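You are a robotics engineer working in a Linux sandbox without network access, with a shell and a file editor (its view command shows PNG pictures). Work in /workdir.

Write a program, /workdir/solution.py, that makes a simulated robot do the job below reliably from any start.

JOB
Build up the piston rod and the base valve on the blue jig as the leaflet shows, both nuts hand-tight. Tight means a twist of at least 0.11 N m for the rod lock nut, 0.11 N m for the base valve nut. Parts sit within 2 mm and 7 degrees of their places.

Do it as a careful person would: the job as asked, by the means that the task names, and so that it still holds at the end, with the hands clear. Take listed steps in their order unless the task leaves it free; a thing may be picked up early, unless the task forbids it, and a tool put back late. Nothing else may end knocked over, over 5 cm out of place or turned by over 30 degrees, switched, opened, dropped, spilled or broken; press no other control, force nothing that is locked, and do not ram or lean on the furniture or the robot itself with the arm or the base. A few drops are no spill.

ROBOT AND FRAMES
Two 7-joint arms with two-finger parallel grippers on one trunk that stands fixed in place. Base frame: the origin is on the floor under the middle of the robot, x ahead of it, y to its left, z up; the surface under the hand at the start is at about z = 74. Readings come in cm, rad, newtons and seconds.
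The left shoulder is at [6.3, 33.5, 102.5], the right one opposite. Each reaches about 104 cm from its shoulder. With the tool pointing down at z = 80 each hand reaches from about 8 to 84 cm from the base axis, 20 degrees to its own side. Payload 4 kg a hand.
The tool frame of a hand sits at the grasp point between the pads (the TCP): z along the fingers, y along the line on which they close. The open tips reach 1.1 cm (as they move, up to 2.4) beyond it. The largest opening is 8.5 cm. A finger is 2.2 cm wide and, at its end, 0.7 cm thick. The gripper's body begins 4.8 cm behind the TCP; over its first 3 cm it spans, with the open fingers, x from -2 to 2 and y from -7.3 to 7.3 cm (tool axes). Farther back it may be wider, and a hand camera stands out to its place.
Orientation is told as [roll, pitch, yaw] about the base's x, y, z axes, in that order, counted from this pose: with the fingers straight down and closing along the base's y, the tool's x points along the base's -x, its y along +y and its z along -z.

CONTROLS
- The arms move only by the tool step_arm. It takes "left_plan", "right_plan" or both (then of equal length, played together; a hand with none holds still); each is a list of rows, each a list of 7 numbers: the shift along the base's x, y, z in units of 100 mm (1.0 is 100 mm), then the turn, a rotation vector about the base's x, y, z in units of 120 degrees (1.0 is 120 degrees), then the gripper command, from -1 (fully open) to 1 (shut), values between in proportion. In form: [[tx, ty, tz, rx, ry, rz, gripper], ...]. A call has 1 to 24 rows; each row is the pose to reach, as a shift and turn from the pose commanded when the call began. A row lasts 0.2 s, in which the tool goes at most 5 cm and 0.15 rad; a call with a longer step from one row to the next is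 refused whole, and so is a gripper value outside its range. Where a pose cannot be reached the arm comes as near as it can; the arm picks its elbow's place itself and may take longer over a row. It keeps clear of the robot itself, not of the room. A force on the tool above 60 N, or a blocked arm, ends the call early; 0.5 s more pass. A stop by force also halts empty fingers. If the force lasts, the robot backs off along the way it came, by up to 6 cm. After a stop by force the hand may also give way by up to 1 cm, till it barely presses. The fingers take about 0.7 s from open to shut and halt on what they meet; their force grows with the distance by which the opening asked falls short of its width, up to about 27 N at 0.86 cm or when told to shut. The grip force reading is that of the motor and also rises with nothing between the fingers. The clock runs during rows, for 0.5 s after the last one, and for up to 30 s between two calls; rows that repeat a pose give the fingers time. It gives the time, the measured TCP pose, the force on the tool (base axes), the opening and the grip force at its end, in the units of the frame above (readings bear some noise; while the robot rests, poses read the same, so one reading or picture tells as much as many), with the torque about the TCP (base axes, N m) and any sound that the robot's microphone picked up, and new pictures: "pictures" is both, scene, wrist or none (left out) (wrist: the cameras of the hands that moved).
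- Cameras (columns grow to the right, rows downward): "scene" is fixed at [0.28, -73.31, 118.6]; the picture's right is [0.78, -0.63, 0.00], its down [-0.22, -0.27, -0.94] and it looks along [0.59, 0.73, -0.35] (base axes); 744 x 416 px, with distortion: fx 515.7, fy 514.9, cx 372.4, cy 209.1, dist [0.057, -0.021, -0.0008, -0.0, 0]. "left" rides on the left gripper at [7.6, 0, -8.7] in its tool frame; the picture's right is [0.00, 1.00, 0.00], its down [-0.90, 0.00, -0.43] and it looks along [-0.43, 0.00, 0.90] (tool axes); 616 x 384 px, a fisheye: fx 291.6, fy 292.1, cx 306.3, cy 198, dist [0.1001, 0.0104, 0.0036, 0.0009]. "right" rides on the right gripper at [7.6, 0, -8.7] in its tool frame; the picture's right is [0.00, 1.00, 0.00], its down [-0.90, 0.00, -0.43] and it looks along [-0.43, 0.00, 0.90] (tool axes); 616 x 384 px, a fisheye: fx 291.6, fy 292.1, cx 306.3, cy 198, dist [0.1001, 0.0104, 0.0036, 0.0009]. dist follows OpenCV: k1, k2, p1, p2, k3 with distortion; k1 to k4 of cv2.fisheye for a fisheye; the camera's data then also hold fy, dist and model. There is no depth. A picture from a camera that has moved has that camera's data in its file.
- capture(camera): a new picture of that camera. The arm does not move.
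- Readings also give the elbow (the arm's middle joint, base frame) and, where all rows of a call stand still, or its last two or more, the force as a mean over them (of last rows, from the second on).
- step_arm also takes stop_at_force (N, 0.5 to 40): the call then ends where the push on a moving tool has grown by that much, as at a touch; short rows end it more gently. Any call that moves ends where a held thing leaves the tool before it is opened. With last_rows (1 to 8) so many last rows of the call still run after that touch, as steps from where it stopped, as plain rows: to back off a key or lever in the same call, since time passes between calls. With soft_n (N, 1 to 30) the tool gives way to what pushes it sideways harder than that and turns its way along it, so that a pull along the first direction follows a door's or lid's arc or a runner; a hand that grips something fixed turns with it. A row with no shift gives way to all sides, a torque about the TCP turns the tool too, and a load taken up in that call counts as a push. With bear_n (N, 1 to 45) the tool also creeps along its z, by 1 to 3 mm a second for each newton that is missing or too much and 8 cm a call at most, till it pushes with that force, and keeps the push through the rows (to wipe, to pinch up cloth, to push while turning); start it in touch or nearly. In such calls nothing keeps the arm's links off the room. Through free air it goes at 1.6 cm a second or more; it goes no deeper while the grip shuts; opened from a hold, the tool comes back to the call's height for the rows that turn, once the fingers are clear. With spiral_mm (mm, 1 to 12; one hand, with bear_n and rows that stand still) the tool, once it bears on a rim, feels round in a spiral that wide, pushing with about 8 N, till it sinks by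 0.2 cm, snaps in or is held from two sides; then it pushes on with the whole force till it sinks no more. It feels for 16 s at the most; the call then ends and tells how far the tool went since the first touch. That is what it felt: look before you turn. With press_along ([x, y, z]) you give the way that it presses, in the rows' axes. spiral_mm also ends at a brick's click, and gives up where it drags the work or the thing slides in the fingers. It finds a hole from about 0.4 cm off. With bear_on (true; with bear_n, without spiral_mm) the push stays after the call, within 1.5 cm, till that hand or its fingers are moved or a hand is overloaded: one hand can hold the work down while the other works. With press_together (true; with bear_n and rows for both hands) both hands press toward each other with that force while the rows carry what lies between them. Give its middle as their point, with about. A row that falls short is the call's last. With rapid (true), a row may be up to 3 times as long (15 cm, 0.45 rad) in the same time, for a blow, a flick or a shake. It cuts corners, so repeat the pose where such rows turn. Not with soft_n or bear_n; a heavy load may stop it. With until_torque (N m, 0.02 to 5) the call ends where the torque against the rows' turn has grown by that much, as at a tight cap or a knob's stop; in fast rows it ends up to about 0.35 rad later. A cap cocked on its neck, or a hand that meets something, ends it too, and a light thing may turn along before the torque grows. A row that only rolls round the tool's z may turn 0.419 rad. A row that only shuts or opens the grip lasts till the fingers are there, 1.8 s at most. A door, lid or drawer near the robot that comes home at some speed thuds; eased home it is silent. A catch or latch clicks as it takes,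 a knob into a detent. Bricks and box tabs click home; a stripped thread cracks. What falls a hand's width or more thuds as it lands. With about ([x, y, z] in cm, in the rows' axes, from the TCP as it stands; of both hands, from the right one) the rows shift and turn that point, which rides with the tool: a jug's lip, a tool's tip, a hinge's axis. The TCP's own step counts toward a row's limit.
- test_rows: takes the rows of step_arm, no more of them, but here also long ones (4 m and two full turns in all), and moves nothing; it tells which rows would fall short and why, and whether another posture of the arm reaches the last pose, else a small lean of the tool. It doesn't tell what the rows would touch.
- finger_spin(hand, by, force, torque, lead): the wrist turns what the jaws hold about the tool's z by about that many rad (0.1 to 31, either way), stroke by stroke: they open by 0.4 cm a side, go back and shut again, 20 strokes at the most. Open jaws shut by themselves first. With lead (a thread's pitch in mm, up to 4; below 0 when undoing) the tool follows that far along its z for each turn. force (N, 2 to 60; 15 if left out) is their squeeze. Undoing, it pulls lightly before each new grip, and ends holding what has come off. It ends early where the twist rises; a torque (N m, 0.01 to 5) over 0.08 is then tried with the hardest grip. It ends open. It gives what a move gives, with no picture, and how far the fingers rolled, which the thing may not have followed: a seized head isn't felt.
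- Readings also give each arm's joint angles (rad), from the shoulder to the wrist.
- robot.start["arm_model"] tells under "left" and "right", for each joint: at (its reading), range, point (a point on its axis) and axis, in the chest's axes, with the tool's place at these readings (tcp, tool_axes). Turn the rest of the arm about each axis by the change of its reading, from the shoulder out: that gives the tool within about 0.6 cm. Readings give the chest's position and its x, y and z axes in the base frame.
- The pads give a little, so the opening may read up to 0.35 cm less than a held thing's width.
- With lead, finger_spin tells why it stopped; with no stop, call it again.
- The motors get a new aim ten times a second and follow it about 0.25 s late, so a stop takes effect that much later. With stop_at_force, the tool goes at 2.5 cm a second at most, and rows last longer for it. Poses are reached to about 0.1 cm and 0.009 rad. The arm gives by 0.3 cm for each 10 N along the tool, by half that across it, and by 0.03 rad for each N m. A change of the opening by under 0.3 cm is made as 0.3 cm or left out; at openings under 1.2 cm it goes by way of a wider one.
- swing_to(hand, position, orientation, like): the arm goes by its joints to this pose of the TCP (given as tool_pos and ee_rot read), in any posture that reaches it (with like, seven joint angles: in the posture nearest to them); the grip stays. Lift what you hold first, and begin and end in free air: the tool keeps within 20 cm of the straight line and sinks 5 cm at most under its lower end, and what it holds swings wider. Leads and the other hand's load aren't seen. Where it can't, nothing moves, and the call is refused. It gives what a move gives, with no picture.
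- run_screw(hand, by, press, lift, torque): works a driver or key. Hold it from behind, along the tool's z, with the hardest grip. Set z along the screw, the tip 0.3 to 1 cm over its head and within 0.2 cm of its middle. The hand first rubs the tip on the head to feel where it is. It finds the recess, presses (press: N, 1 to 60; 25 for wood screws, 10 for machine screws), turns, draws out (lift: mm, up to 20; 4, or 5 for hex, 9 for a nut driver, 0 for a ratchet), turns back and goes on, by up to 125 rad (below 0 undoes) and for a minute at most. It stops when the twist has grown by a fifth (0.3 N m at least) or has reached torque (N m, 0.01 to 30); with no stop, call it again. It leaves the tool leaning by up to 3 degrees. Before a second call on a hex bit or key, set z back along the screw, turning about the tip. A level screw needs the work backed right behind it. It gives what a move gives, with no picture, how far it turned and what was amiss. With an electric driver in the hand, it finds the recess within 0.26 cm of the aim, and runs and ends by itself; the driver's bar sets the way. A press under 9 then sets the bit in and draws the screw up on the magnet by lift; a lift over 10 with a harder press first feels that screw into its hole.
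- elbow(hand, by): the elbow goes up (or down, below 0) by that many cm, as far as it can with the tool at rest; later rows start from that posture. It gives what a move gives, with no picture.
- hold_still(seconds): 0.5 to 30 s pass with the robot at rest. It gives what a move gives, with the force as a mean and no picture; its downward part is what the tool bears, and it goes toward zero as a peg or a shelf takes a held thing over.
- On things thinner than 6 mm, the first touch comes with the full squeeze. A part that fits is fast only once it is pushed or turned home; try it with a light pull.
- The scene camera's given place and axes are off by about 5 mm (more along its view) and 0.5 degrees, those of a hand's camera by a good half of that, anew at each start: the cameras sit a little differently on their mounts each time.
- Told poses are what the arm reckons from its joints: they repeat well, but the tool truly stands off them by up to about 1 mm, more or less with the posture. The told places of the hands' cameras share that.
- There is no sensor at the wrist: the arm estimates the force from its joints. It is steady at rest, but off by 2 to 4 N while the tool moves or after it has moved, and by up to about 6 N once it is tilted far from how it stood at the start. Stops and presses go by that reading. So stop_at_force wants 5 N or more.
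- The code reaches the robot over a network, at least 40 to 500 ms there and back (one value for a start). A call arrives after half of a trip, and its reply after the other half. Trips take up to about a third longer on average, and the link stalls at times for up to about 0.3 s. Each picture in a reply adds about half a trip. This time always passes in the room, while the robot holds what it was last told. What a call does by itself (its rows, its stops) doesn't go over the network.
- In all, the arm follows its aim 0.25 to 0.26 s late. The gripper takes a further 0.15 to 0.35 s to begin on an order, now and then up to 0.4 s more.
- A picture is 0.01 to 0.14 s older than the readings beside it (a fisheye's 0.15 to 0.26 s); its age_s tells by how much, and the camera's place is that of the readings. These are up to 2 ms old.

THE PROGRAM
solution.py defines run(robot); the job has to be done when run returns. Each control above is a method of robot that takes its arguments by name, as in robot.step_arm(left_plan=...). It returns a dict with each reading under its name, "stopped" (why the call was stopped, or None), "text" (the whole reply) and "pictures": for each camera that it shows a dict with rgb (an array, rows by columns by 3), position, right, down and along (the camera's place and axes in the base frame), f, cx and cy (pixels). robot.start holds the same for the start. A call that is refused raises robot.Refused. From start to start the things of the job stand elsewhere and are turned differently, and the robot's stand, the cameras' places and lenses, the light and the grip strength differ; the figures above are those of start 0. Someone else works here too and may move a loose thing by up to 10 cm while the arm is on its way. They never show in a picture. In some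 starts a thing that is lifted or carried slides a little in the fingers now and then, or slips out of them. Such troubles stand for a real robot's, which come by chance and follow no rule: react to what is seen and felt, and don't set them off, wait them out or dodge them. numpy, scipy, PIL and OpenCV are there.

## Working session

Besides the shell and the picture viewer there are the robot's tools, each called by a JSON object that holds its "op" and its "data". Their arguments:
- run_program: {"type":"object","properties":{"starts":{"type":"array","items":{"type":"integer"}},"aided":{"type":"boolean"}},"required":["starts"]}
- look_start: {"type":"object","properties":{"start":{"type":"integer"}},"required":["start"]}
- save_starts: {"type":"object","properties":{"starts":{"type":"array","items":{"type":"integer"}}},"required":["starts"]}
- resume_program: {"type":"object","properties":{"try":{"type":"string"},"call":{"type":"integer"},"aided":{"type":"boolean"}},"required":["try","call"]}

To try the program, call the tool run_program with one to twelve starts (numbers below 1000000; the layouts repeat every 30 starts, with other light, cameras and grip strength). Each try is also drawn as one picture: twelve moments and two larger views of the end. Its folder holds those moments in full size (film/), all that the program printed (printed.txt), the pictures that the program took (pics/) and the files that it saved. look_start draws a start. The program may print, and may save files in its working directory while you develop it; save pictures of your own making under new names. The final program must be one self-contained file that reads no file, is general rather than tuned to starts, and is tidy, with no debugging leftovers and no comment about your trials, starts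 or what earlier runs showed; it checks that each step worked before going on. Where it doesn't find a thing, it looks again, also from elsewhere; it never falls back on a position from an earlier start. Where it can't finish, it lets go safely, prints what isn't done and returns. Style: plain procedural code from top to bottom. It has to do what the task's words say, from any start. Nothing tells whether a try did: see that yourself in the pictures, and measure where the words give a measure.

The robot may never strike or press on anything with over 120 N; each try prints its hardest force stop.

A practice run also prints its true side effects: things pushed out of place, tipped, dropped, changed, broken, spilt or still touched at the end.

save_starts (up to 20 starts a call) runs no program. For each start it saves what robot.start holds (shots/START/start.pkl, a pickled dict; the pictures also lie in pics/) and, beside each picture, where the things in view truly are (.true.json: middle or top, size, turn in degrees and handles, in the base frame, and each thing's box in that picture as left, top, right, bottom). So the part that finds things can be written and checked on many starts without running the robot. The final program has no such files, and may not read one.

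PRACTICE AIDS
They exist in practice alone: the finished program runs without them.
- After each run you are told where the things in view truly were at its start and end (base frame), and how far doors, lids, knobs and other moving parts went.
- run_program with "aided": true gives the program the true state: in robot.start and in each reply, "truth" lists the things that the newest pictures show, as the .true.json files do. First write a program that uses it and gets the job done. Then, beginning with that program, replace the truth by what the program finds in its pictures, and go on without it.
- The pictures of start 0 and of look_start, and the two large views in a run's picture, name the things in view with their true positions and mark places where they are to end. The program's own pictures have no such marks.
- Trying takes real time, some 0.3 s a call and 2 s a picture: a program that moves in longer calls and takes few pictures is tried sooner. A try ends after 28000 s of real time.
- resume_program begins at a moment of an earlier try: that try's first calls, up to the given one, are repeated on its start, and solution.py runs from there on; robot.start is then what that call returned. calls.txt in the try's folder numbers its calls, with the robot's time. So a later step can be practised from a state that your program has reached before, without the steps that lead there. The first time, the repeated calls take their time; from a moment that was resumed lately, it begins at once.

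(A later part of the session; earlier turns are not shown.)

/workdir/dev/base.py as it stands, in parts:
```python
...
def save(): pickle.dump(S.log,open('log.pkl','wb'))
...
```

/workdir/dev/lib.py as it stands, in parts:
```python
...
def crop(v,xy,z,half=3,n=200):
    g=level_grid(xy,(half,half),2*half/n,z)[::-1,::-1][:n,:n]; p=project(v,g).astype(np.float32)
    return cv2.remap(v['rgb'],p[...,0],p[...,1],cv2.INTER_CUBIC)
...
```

{"op": "run_program", "data": {"starts": [410,411,412,413,414,415,416,417,418,419], "aided": false}}

```text
start 410: the program ran to its end; ended at 1783 s after 879 calls; force stops 0; side effects: none; picture: runs/043_start410/film.png
truly, at the start (base frame, cm): foam buffer middle [41.3, 31.3, 75.3], turned -26.0 degrees; striker cap middle [48.7, 1.3, 74.5], turned -83.0 degrees; rod seal middle [71.5, 21.0, 74.4], turned -12.0 degrees; guide bush middle [59.0, 27.6, 75.0], turned -84.0 degrees; rebound bumper middle [79.1, 27.5, 74.5], turned -113.0 degrees; top-out spring middle [73.7, -6.7, 75.3], turned -51.0 degrees; spring collar middle [60.0, 16.5, 74.4], turned -92.0 degrees; stop plate middle [66.4, -30.1, 76.1], turned -83.0 degrees; small valve disc middle [65.0, -19.0, 76.0], turned -83.0 degrees; large valve disc middle [70.6, -18.3, 76.0], turned -83.0 degrees; banded piston middle [48.6, -6.0, 74.7], turned 100.0 degrees; large valve disc middle [71.2, -23.8, 76.0], turned -83.0 degrees; small valve disc middle [65.7, -24.5, 76.0], turned -83.0 degrees; spacer sleeve middle [49.5, 10.7, 74.5], turned -137.0 degrees; valve body middle [53.4, -25.5, 74.5], turned -138.0 degrees; large valve disc middle [71.9, -29.4, 76.0], turned -83.0 degrees
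truly, at the end (base frame, cm): foam buffer middle [60.0, 7.5, 79.5], turned -29.0 degrees; striker cap middle [60.0, 7.5, 81.3], turned -46.0 degrees; rod seal middle [60.0, 7.5, 82.2], turned -33.0 degrees; guide bush middle [60.0, 7.5, 83.7], turned -134.0 degrees; rebound bumper middle [60.0, 7.5, 85.2], turned -142.0 degrees; top-out spring middle [60.1, 7.5, 86.9], turned -77.0 degrees; spring collar middle [60.0, 7.4, 88.6], turned -33.0 degrees; stop plate middle [60.0, 7.5, 89.9], turned -59.0 degrees; large valve disc middle [60.0, 7.5, 92.3], turned -78.0 degrees; banded piston middle [60.0, 7.5, 91.4], turned 67.0 degrees; large valve disc middle [60.0, -2.5, 79.6], turned -71.0 degrees; spacer sleeve middle [60.0, 7.6, 93.2], turned 180.0 degrees; valve body middle [60.0, -2.5, 78.9], turned -165.0 degrees; cone spring middle [59.9, -2.5, 80.3], turned -50.0 degrees; valve bolt middle [60.0, -2.5, 79.7], turned -34.0 degrees; rod lock nut middle [60.0, 7.5, 94.3], turned -138.0 degrees
All parts are fitted and both nuts are tight.

start 411: the program ran to its end; ended at 1620 s after 864 calls; force stops 0; side effects: none; picture: runs/043_start411/film.png
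truly, at the start (base frame, cm): foam buffer middle [64.0, 10.0, 75.3], turned -91.0 degrees; striker cap middle [51.7, 27.8, 74.5], turned 25.0 degrees; rod seal middle [48.9, 9.7, 74.4], turned -99.0 degrees; guide bush middle [68.6, -13.4, 75.0], turned 0.0 degrees; rebound bumper middle [74.5, -2.5, 74.5], turned 60.0 degrees; top-out spring middle [79.0, 14.2, 75.3], turned -8.0 degrees; spring collar middle [53.1, 1.1, 74.4], turned 136.0 degrees; stop plate middle [66.7, -42.1, 76.1], turned -90.0 degrees; small valve disc middle [66.7, -30.9, 76.0], turned -90.0 degrees; large valve disc middle [72.3, -30.9, 76.0], turned -90.0 degrees; banded piston middle [46.3, -14.5, 74.7], turned -11.0 degrees; large valve disc middle [72.3, -36.5, 76.0], turned -90.0 degrees; small valve disc middle [66.7, -36.5, 76.0], turned -90.0 degrees; spacer sleeve middle [55.7, -35.8, 74.5], turned -24.0 degrees; valve body middle [50.9, -5.2, 74.5], turned -153.0 degrees; large valve disc middle [72.3, -42.1, 76.0], turned -90.0 degrees
truly, at the end (base frame, cm): foam buffer middle [60.0, -7.5, 79.5], turned -105.0 degrees; striker cap middle [60.0, -7.5, 81.3], turned 6.0 degrees; rod seal middle [60.0, -7.5, 82.2], turned -107.0 degrees; guide bush middle [60.0, -7.5, 83.7], turned -17.0 degrees; rebound bumper middle [60.0, -7.5, 85.2], turned 49.0 degrees; top-out spring middle [60.0, -7.4, 86.9], turned -37.0 degrees; spring collar middle [60.0, -7.4, 88.6], turned 135.0 degrees; stop plate middle [60.0, -7.5, 89.9], turned -60.0 degrees; large valve disc middle [60.0, -7.5, 90.5], turned -46.0 degrees; banded piston middle [60.0, -7.5, 91.4], turned 0.0 degrees; large valve disc middle [60.0, -7.4, 92.3], turned -56.0 degrees; small valve disc middle [60.1, -7.5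, 92.5], turned -62.0 degrees; spacer sleeve middle [60.0, -7.5, 93.2], turned 43.0 degrees; valve body middle [60.0, -17.5, 78.9], turned -120.0 degrees; large valve disc middle [60.1, -17.4, 79.6], turned -56.0 degrees; cone spring middle [60.1, -17.4, 80.3], turned 64.0 degrees
All parts are fitted and both nuts are tight.

start 412: the program ran to its end; ended at 1449 s after 803 calls; force stops 0; side effects: none; picture: runs/043_start412/film.png
truly, at the start (base frame, cm): foam buffer middle [56.2, -0.3, 75.3], turned 28.0 degrees; striker cap middle [91.9, 28.7, 74.5], turned -83.0 degrees; rod seal middle [49.6, 3.3, 74.4], turned 107.0 degrees; guide bush middle [69.6, 37.5, 75.0], turned 149.0 degrees; rebound bumper middle [44.1, 28.6, 74.5], turned 57.0 degrees; top-out spring middle [83.7, 18.4, 75.3], turned 9.0 degrees; spring collar middle [79.5, 9.8, 74.4], turned 75.0 degrees; stop plate middle [71.1, -30.2, 76.1], turned -59.0 degrees; small valve disc middle [65.4, -20.6, 76.0], turned -59.0 degrees; large valve disc middle [70.2, -17.7, 76.0], turned -59.0 degrees; banded piston middle [50.0, -6.8, 74.7], turned 35.0 degrees; large valve disc middle [73.1, -22.5, 76.0], turned -59.0 degrees; small valve disc middle [68.3, -25.4, 76.0], turned -59.0 degrees; spacer sleeve middle [52.2, -20.5, 74.5], turned 63.0 degrees; valve body middle [73.9, -38.7, 74.5], turned 71.0 degrees; large valve disc middle [76.0, -27.3, 76.0], turned -59.0 degrees
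truly, at the end (base frame, cm): foam buffer middle [65.0, 2.5, 79.5], turned 27.0 degrees; striker cap middle [65.0, 2.5, 81.3], turned -111.0 degrees; rod seal middle [65.0, 2.5, 82.2], turned 86.0 degrees; guide bush middle [65.1, 2.5, 83.7], turned 118.0 degrees; rebound bumper middle [65.0, 2.6, 85.2], turned 26.0 degrees; top-out spring middle [65.0, 2.5, 86.9], turned -14.0 degrees; banded piston middle [65.0, 2.6, 91.4], turned 46.0 degrees; large valve disc middle [65.0, 2.6, 92.3], turned -30.0 degrees; small valve disc middle [64.9, 2.5, 92.6], turned -44.0 degrees; valve body middle [65.0, -7.5, 78.9], turned 87.0 degrees; large valve disc middle [65.0, -7.4, 79.6], turned -93.0 degrees; cone spring middle [64.9, -7.5, 80.3], turned -50.0 degrees; valve bolt middle [65.0, -7.5, 79.7], turned 146.0 degrees; rod lock nut middle [65.0, 2.5, 94.3], turned 167.0 degrees; base valve nut middle [65.0, -7.5, 81.4], turned -130.0 degrees
All parts are fitted and both nuts are tight.

start 413: the program ran to its end; ended at 2029 s after 931 calls; force stops 0; side effects: none; picture: runs/043_start413/film.png
truly, at the start (base frame, cm): foam buffer middle [51.9, 10.3, 75.3], turned 149.0 degrees; striker cap middle [78.5, 25.3, 74.5], turned 70.0 degrees; rod seal middle [54.4, 42.0, 74.4], turned 117.0 degrees; guide bush middle [52.8, 28.5, 75.0], turned -175.0 degrees; rebound bumper middle [72.6, -3.0, 74.5], turned -121.0 degrees; top-out spring middle [67.7, -1.1, 75.3], turned 90.0 degrees; spring collar middle [71.1, 12.3, 74.4], turned -18.0 degrees; stop plate middle [66.2, -33.4, 76.1], turned -92.0 degrees; small valve disc middle [66.6, -22.2, 76.0], turned -92.0 degrees; large valve disc middle [72.2, -22.4, 76.0], turned -92.0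 degrees; banded piston middle [75.6, 3.5, 74.7], turned 79.0 degrees; large valve disc middle [72.0, -28.0, 76.0], turned -92.0 degrees; small valve disc middle [66.4, -27.8, 76.0], turned -92.0 degrees; spacer sleeve middle [44.9, -9.1, 74.5], turned -137.0 degrees; valve body middle [62.5, -41.9, 74.5], turned 178.0 degrees; large valve disc middle [71.8, -33.6, 76.0], turned -92.0 degrees
truly, at the end (base frame, cm): foam buffer middle [60.0, 2.5, 79.5], turned 179.0 degrees; striker cap middle [60.0, 2.5, 81.3], turned 45.0 degrees; rod seal middle [60.0, 2.5, 82.2], turned 116.0 degrees; guide bush middle [60.0, 2.5, 83.7], turned 126.0 degrees; rebound bumper middle [60.0, 2.5, 85.2], turned -104.0 degrees; top-out spring middle [60.0, 2.4, 86.9], turned 62.0 degrees; spring collar middle [59.9, 2.5, 88.6], turned -27.0 degrees; stop plate middle [60.0, 2.5, 89.9], turned -70.0 degrees; small valve disc middle [60.0, 2.5, 92.6], turned -79.0 degrees; large valve disc middle [60.0, 2.5, 92.3], turned -79.0 degrees; banded piston middle [60.0, 2.5, 91.4], turned 53.0 degrees; large valve disc middle [60.0, -7.5, 79.6], turned -80.0 degrees; spacer sleeve middle [60.0, 2.6, 93.2], turned -120.0 degrees; valve body middle [60.0, -7.6, 78.9], turned 180.0 degrees; cone spring middle [60.1, -7.4, 80.3], turned 159.0 degrees; valve bolt middle [60.0, -7.5, 79.7], turned 145.0 degrees
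All parts are fitted and both nuts are tight.

start 414: the program ran to its end; ended at 1608 s after 817 calls; force stops 0; side effects: none; picture: runs/043_start414/film.png
truly, at the start (base frame, cm): foam buffer middle [50.0, 14.4, 75.3], turned -174.0 degrees; striker cap middle [86.9, 42.4, 74.5], turned -10.0 degrees; rod seal middle [85.8, 20.0, 74.4], turned 13.0 degrees; guide bush middle [65.7, 26.5, 75.0], turned -26.0 degrees; rebound bumper middle [70.4, 36.0, 74.5], turned 137.0 degrees; top-out spring middle [78.2, 28.9, 75.3], turned 83.0 degrees; spring collar middle [55.9, 39.6, 74.4], turned 94.0 degrees; stop plate middle [68.3, -21.7, 76.1], turned -95.0 degrees; small valve disc middle [69.3, -10.5, 76.0], turned -95.0 degrees; large valve disc middle [74.9, -11.0, 76.0], turned -95.0 degrees; banded piston middle [77.9, 4.9, 74.7], turned 110.0 degrees; large valve disc middle [74.4, -16.6, 76.0], turned -95.0 degrees; small valve disc middle [68.8, -16.1, 76.0], turned -95.0 degrees; spacer sleeve middle [58.9, -32.6, 74.5], turned 84.0 degrees; valve body middle [54.1, 2.2, 74.5], turned -35.0 degrees; large valve disc middle [73.9, -22.2, 76.0], turned -95.0 degrees
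truly, at the end (base frame, cm): foam buffer middle [65.0, 12.5, 79.5], turned 175.0 degrees; striker cap middle [65.0, 12.5, 81.3], turned -35.0 degrees; rod seal middle [65.0, 12.6, 82.2], turned 30.0 degrees; guide bush middle [65.0, 12.5, 83.7], turned -35.0 degrees; rebound bumper middle [65.0, 12.5, 85.2], turned 116.0 degrees; top-out spring middle [64.9, 12.5, 86.9], turned 61.0 degrees; spring collar middle [65.0, 12.5, 88.6], turned 104.0 degrees; banded piston middle [65.0, 12.6, 91.4], turned 141.0 degrees; large valve disc middle [65.0, 2.5, 79.6], turned -73.0 degrees; valve body middle [65.0, 2.5, 78.9], turned -50.0 degrees; large valve disc middle [65.0, 12.5, 92.3], turned -68.0 degrees; cone spring middle [65.0, 2.4, 80.3], turned -2.0 degrees; valve bolt middle [65.0, 2.5, 79.7], turned 145.0 degrees; rod lock nut middle [65.0, 12.5, 94.3], turned -71.0 degrees; base valve nut middle [65.0, 2.5, 81.4], turned -133.0 degrees
All parts are fitted and both nuts are tight.

start 415: the program ran to its end; ended at 1728 s after 854 calls; force stops 0; side effects: none; picture: runs/043_start415/film.png
truly, at the start (base frame, cm): foam buffer middle [59.4, 31.5, 75.3], turned 109.0 degrees; striker cap middle [72.1, 26.7, 74.5], turned -105.0 degrees; rod seal middle [37.0, 12.6, 74.4], turned 60.0 degrees; guide bush middle [50.8, 35.8, 75.0], turned 146.0 degrees; rebound bumper middle [43.0, 16.8, 74.5], turned -93.0 degrees; top-out spring middle [63.1, 39.9, 75.3], turned -94.0 degrees; spring collar middle [73.3, 41.2, 74.4], turned 32.0 degrees; stop plate middle [61.6, -33.4, 76.1], turned -91.0 degrees; small valve disc middle [61.7, -22.2, 76.0], turned -91.0 degrees; large valve disc middle [67.3, -22.3, 76.0], turned -91.0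 degrees; banded piston middle [56.8, -12.1, 74.7], turned 25.0 degrees; large valve disc middle [67.2, -27.9, 76.0], turned -91.0 degrees; small valve disc middle [61.6, -27.8, 76.0], turned -91.0 degrees; spacer sleeve middle [50.5, 6.2, 74.5], turned -15.0 degrees; valve body middle [49.5, -12.2, 74.5], turned 91.0 degrees; large valve disc middle [67.2, -33.5, 76.0], turned -91.0 degrees
truly, at the end (base frame, cm): foam buffer middle [60.0, 7.5, 79.5], turned 99.0 degrees; striker cap middle [60.0, 7.5, 81.3], turned -130.0 degrees; rod seal middle [60.0, 7.5, 82.2], turned 56.0 degrees; guide bush middle [60.0, 7.5, 83.7], turned 124.0 degrees; rebound bumper middle [60.0, 7.5, 85.2], turned -100.0 degrees; top-out spring middle [59.9, 7.6, 86.9], turned -135.0 degrees; spring collar middle [60.0, 7.5, 88.6], turned -10.0 degrees; stop plate middle [60.0, 7.5, 89.9], turned -61.0 degrees; large valve disc middle [60.0, -2.5, 79.6], turned -51.0 degrees; banded piston middle [60.0, 7.5, 91.4], turned 25.0 degrees; large valve disc middle [60.0, 7.5, 92.3], turned -66.0 degrees; spacer sleeve middle [60.0, 7.5, 93.2], turned -15.0 degrees; valve body middle [60.0, -2.5, 78.9], turned 128.0 degrees; cone spring middle [60.0, -2.6, 80.3], turned 157.0 degrees; valve bolt middle [60.0, -2.5, 79.7], turned -154.0 degrees; rod lock nut middle [60.0, 7.5, 94.3], turned -135.0 degrees
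All parts are fitted and both nuts are tight.

start 416: the program ran to its end; ended at 2144 s after 1093 calls; force stops 0; side effects: none; picture: runs/043_start416/film.png
truly, at the start (base frame, cm): foam buffer middle [61.9, 33.5, 75.3], turned 79.0 degrees; striker cap middle [69.8, -1.6, 74.5], turned -97.0 degrees; rod seal middle [66.3, 10.6, 74.4], turned -34.0 degrees; guide bush middle [83.7, 10.7, 75.0], turned -36.0 degrees; rebound bumper middle [47.1, -11.6, 74.5], turned 129.0 degrees; top-out spring middle [73.5, 29.5, 75.3], turned -129.0 degrees; spring collar middle [39.3, 9.2, 74.4], turned 17.0 degrees; stop plate middle [60.6, -38.7, 76.1], turned -120.0 degrees; small valve disc middle [66.2, -29.0, 76.0], turned -120.0 degrees; large valve disc middle [71.0, -31.8, 76.0], turned -120.0 degrees; banded piston middle [73.6, -14.7, 74.7], turned -168.0 degrees; large valve disc middle [68.2, -36.6, 76.0], turned -120.0 degrees; small valve disc middle [63.4, -33.8, 76.0], turned -120.0 degrees; spacer sleeve middle [38.8, -22.7, 74.5], turned -112.0 degrees; valve body middle [50.6, -46.6, 74.5], turned 68.0 degrees; large valve disc middle [65.5, -41.5, 76.0], turned -120.0 degrees
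truly, at the end (base frame, cm): foam buffer middle [60.0, -2.4, 79.5], turned 59.0 degrees; striker cap middle [60.0, -2.5, 81.3], turned -44.0 degrees; rod seal middle [60.0, -2.5, 82.2], turned -44.0 degrees; guide bush middle [60.0, -2.5, 83.7], turned -45.0 degrees; rebound bumper middle [60.0, -2.5, 85.2], turned 164.0 degrees; top-out spring middle [60.1, -2.5, 86.9], turned -162.0 degrees; spring collar middle [60.0, -2.4, 88.6], turned 16.0 degrees; stop plate middle [60.0, -2.5, 89.9], turned -77.0 degrees; large valve disc middle [60.0, -12.4, 79.6], turned -113.0 degrees; banded piston middle [60.0, -2.5, 91.4], turned -136.0 degrees; large valve disc middle [60.0, -2.5, 92.3], turned -106.0 degrees; spacer sleeve middle [60.0, -2.5, 93.2], turned -77.0 degrees; valve body middle [60.0, -12.4, 78.9], turned 41.0 degrees; cone spring middle [60.1, -12.4, 80.3], turned -84.0 degrees; valve bolt middle [60.0, -12.5, 79.7], turned -95.0 degrees; rod lock nut middle [60.0, -2.5, 94.3], turned -8.0 degrees
All parts are fitted and both nuts are tight.

start 417: the program ran to its end; ended at 1466 s after 791 calls; force stops 0; side effects: none; picture: runs/043_start417/film.png
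truly, at the start (base frame, cm): foam buffer middle [56.0, 27.8, 75.3], turned -159.0 degrees; striker cap middle [55.6, -10.6, 74.5], turned 94.0 degrees; rod seal middle [52.7, -19.7, 74.4], turned -148.0 degrees; guide bush middle [53.2, 4.3, 75.0], turned -52.0 degrees; rebound bumper middle [76.1, -1.0, 74.5], turned -11.0 degrees; top-out spring middle [79.2, -11.6, 75.3], turned 74.0 degrees; spring collar middle [66.2, 8.3, 74.4], turned -96.0 degrees; stop plate middle [71.6, -37.9, 76.1], turned -79.0 degrees; small valve disc middle [69.3, -26.9, 76.0], turned -79.0 degrees; large valve disc middle [74.8, -25.8, 76.0], turned -79.0 degrees; banded piston middle [42.1, -21.7, 74.7], turned -108.0 degrees; large valve disc middle [75.9, -31.3, 76.0], turned -79.0 degrees; small valve disc middle [70.5, -32.4, 76.0], turned -79.0 degrees; spacer sleeve middle [53.7, -42.6, 74.5], turned 136.0 degrees; valve body middle [73.2, -49.5, 74.5], turned -77.0 degrees; large valve disc middle [77.1, -36.8, 76.0], turned -79.0 degrees
truly, at the end (base frame, cm): foam buffer middle [65.0, -7.5, 79.5], turned 174.0 degrees; striker cap middle [65.0, -7.5, 81.3], turned 86.0 degrees; rod seal middle [65.0, -7.5, 82.2], turned -111.0 degrees; guide bush middle [65.0, -7.5, 83.7], turned -73.0 degrees; rebound bumper middle [65.0, -7.5, 85.2], turned -15.0 degrees; top-out spring middle [65.0, -7.6, 86.9], turned 86.0 degrees; spring collar middle [65.0, -7.5, 88.6], turned -107.0 degrees; stop plate middle [65.0, -7.5, 89.9], turned -66.0 degrees; large valve disc middle [65.0, -7.5, 90.6], turned -55.0 degrees; banded piston middle [65.0, -7.5, 91.4], turned -76.0 degrees; large valve disc middle [65.0, -17.5, 79.6], turned -83.0 degrees; small valve disc middle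 [65.0, -7.5, 92.6], turned -65.0 degrees; spacer sleeve middle [65.0, -7.5, 93.2], turned -153.0 degrees; valve body middle [65.0, -17.5, 78.9], turned -65.0 degrees; large valve disc middle [65.1, -7.5, 92.3], turned -86.0 degrees; cone spring middle [64.9, -17.5, 80.3], turned -141.0 degrees
All parts are fitted and both nuts are tight.

start 418: the program ran to its end; ended at 1620 s after 800 calls; force stops 0; side effects: none; picture: runs/043_start418/film.png
truly, at the start (base frame, cm): foam buffer middle [44.1, 16.0, 75.3], turned 28.0 degrees; striker cap middle [77.7, 33.4, 74.5], turned -118.0 degrees; rod seal middle [71.4, 26.1, 74.4], turned 44.0 degrees; guide bush middle [72.0, 45.7, 75.0], turned -26.0 degrees; rebound bumper middle [71.8, 17.8, 74.5], turned -14.0 degrees; top-out spring middle [67.9, 7.6, 75.3], turned 127.0 degrees; spring collar middle [37.9, 35.4, 74.4], turned -115.0 degrees; stop plate middle [59.7, -20.3, 76.1], turned -89.0 degrees; small valve disc middle [59.4, -9.1, 76.0], turned -89.0 degrees; large valve disc middle [65.0, -8.9, 76.0], turned -89.0 degrees; banded piston middle [57.5, -30.3, 74.7], turned -58.0 degrees; large valve disc middle [65.1, -14.5, 76.0], turned -89.0 degrees; small valve disc middle [59.5, -14.7, 76.0], turned -89.0 degrees; spacer sleeve middle [50.4, -2.1, 74.5], turned -143.0 degrees; valve body middle [63.8, -0.8, 74.5], turned 177.0 degrees; large valve disc middle [65.3, -20.1, 76.0], turned -89.0 degrees
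truly, at the end (base frame, cm): foam buffer middle [60.0, 17.5, 79.5], turned 27.0 degrees; striker cap middle [60.0, 17.5, 81.3], turned -139.0 degrees; rod seal middle [60.0, 17.4, 82.2], turned 31.0 degrees; guide bush middle [60.0, 17.5, 83.7], turned -58.0 degrees; rebound bumper middle [60.0, 17.5, 85.2], turned 35.0 degrees; top-out spring middle [59.9, 17.5, 86.9], turned 107.0 degrees; spring collar middle [60.0, 17.5, 88.6], turned -134.0 degrees; stop plate middle [60.0, 17.5, 89.9], turned -79.0 degrees; large valve disc middle [60.0, 7.5, 79.6], turned -54.0 degrees; banded piston middle [60.0, 17.5, 91.4], turned 13.0 degrees; small valve disc middle [60.0, 17.5, 90.3], turned -47.0 degrees; valve body middle [60.0, 7.5, 78.9], turned 120.0 degrees; large valve disc middle [60.0, 17.5, 90.6], turned -69.0 degrees; cone spring middle [60.0, 7.4, 80.3], turned 68.0 degrees; valve bolt middle [60.0, 7.5, 79.7], turned -155.0 degrees; base valve nut middle [60.0, 7.5, 81.4], turned 64.0 degrees
All parts are fitted and both nuts are tight.

start 419: the program ran to its end; ended at 1638 s after 860 calls; force stops 0; side effects: none; picture: runs/043_start419/film.png
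truly, at the start (base frame, cm): foam buffer middle [45.3, 25.9, 75.3], turned 18.0 degrees; striker cap middle [45.8, -3.4, 74.5], turned -92.0 degrees; rod seal middle [56.6, 14.4, 74.4], turned -166.0 degrees; guide bush middle [71.0, -5.7, 75.0], turned 66.0 degrees; rebound bumper middle [49.4, 13.0, 74.5], turned -172.0 degrees; top-out spring middle [39.8, -3.6, 75.3], turned -25.0 degrees; spring collar middle [64.9, 30.2, 74.4], turned -106.0 degrees; stop plate middle [66.4, -33.0, 76.1], turned -68.0 degrees; small valve disc middle [62.2, -22.6, 76.0], turned -68.0 degrees; large valve disc middle [67.4, -20.5, 76.0], turned -68.0 degrees; banded piston middle [48.9, -40.2, 74.7], turned -2.0 degrees; large valve disc middle [69.5, -25.7, 76.0], turned -68.0 degrees; small valve disc middle [64.3, -27.8, 76.0], turned -68.0 degrees; spacer sleeve middle [45.9, -9.5, 74.5], turned -89.0 degrees; valve body middle [49.3, -17.4, 74.5], turned 45.0 degrees; large valve disc middle [71.6, -30.9, 76.0], turned -68.0 degrees
truly, at the end (base frame, cm): foam buffer middle [60.0, -2.5, 79.5], turned -1.0 degrees; striker cap middle [60.0, -2.5, 81.3], turned -105.0 degrees; rod seal middle [60.0, -2.5, 82.2], turned 164.0 degrees; guide bush middle [60.0, -2.5, 83.7], turned 23.0 degrees; rebound bumper middle [60.0, -2.5, 85.2], turned 165.0 degrees; top-out spring middle [59.9, -2.5, 86.9], turned -45.0 degrees; spring collar middle [60.0, -2.5, 88.6], turned -135.0 degrees; stop plate middle [60.0, -2.5, 89.9], turned -54.0 degrees; banded piston middle [60.0, -2.5, 91.4], turned 28.0 degrees; large valve disc middle [60.1, -2.5, 92.3], turned -45.0 degrees; small valve disc middle [60.0, -2.5, 92.6], turned -54.0 degrees; spacer sleeve middle [60.0, -2.5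, 93.2], turned -46.0 degrees; valve body middle [60.0, -12.5, 78.9], turned -21.0 degrees; large valve disc middle [60.0, -12.5, 79.6], turned -95.0 degrees; cone spring middle [60.0, -12.4, 80.3], turned 121.0 degrees; valve bolt middle [60.0, -12.5, 79.7], turned -35.0 degrees
All parts are fitted and both nuts are tight.
```

View /workdir/runs/043_start410/film.png

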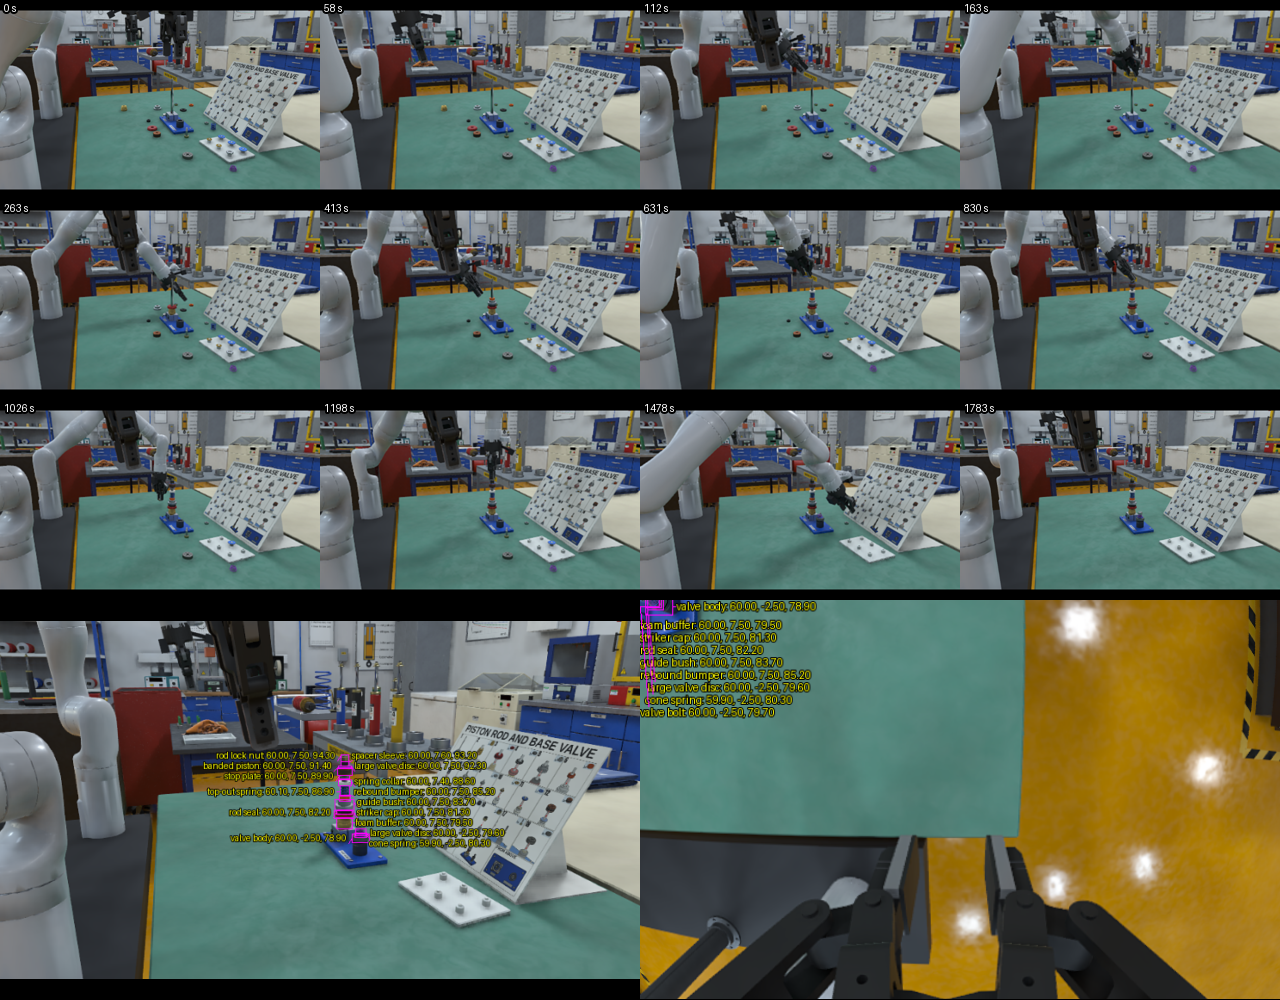

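```bash
cd /workdir/runs/043_start410; ls; ls film; ls pics | tail -8; head -5 calls.txt; tail -30 calls.txt | cut -c1-200; cat printed.txt
```

```text
calls.txt
film
film.png
pics
printed.txt
solution.py
00_0s.png
01_58s.png
02_112s.png
03_163s.png
04_263s.png
05_413s.png
06_631s.png
07_830s.png
08_1026s.png
09_1198s.png
10_1478s.png
11_1783s.png
791_right.json
791_right.png
795_right.json
795_right.png
803_right.json
803_right.png
942_right.json
942_right.png
1 5.4 s swing_to
2 12.6 s swing_to
3 13.5 s step_arm
4 14.4 s step_arm
5 16.3 s step_arm
850 1731.1 s step_arm
851 1732.1 s step_arm
852 1733.5 s step_arm
853 1734.9 s step_arm
854 1736.4 s step_arm
855 1738.1 s step_arm
856 1740.5 s step_arm
857 1742.2 s step_arm
858 1743.2 s step_arm
859 1744.5 s step_arm
860 1746.0 s step_arm
861 1747.3 s step_arm
862 1748.9 s step_arm
863 1751.3 s step_arm
864 1753.1 s step_arm
865 1754.1 s step_arm
866 1755.4 s step_arm
867 1756.8 s step_arm
868 1758.2 s step_arm
869 1759.9 s step_arm
870 1762.3 s step_arm
871 1764.1 s step_arm
872 1765.0 s step_arm
873 1766.4 s step_arm
874 1767.8 s step_arm
875 1769.3 s step_arm
876 1773.2 s step_arm
877 1774.2 s step_arm
878 1777.1 s step_arm
879 1783.2 s swing_to
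All parts are fitted and both nuts are tight.
```

```bash
cd /workdir/dev; cat > fin.py <<'EOF'
import sys,glob,os,re
from PIL import Image, ImageDraw
run=sys.argv[1]
ds=sorted(glob.glob(f'/workdir/runs/{run}_start*'))
W,H=440,300
M=Image.new('RGB',(W*4,H*((len(ds)+3)//4)))
for k,d in enumerate(ds):
    f=sorted(glob.glob(d+'/film/*.png'))[-1]; im=Image.open(f).convert('RGB'); w,h=im.size
    im=im.crop((int(.2*w),int(.28*h),int(.9*w),h)).resize((W,H),Image.LANCZOS)
    ImageDraw.Draw(im).text((4,4),d[-3:],fill='yellow'); M.paste(im,(k%4*W,k//4*H))
M.save('/tmp/fin_scene.png')
W,H=300,260
M=Image.new('RGB',(W*5,H*2*((len(ds)+4)//5)))
for k,d in enumerate(ds):
    P=sorted((int(os.path.basename(p).split('_')[0]),p) for p in glob.glob(d+'/pics/*.png'))
    ends=[P[i] for i in range(1,len(P)) if P[i][0]-P[i-1][0]>70]
    print(d[-3:],[e[0] for e in ends],P[-1][0],len(P))
    for j,(n,p) in enumerate(ends[-2:]):
        im=Image.open(p).convert('RGB').crop((206,60,406,233)).resize((W,H),Image.LANCZOS)
        ImageDraw.Draw(im).text((4,4),f'{d[-3:]} {n}',fill='yellow'); M.paste(im,(k%5*W,(k//5*2+j)*H))
M.save('/tmp/fin_nuts.png')
EOF
python fin.py 043
```

```text
410 [648, 942] 942 130
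411 [643, 926] 926 126
412 [590, 864] 864 105
413 [633, 998] 998 155
414 [585, 878] 878 109
415 [587, 918] 918 120
416 [700, 1163] 1163 203
417 [577, 853] 853 103
418 [583, 862] 862 108
419 [645, 923] 923 127
```

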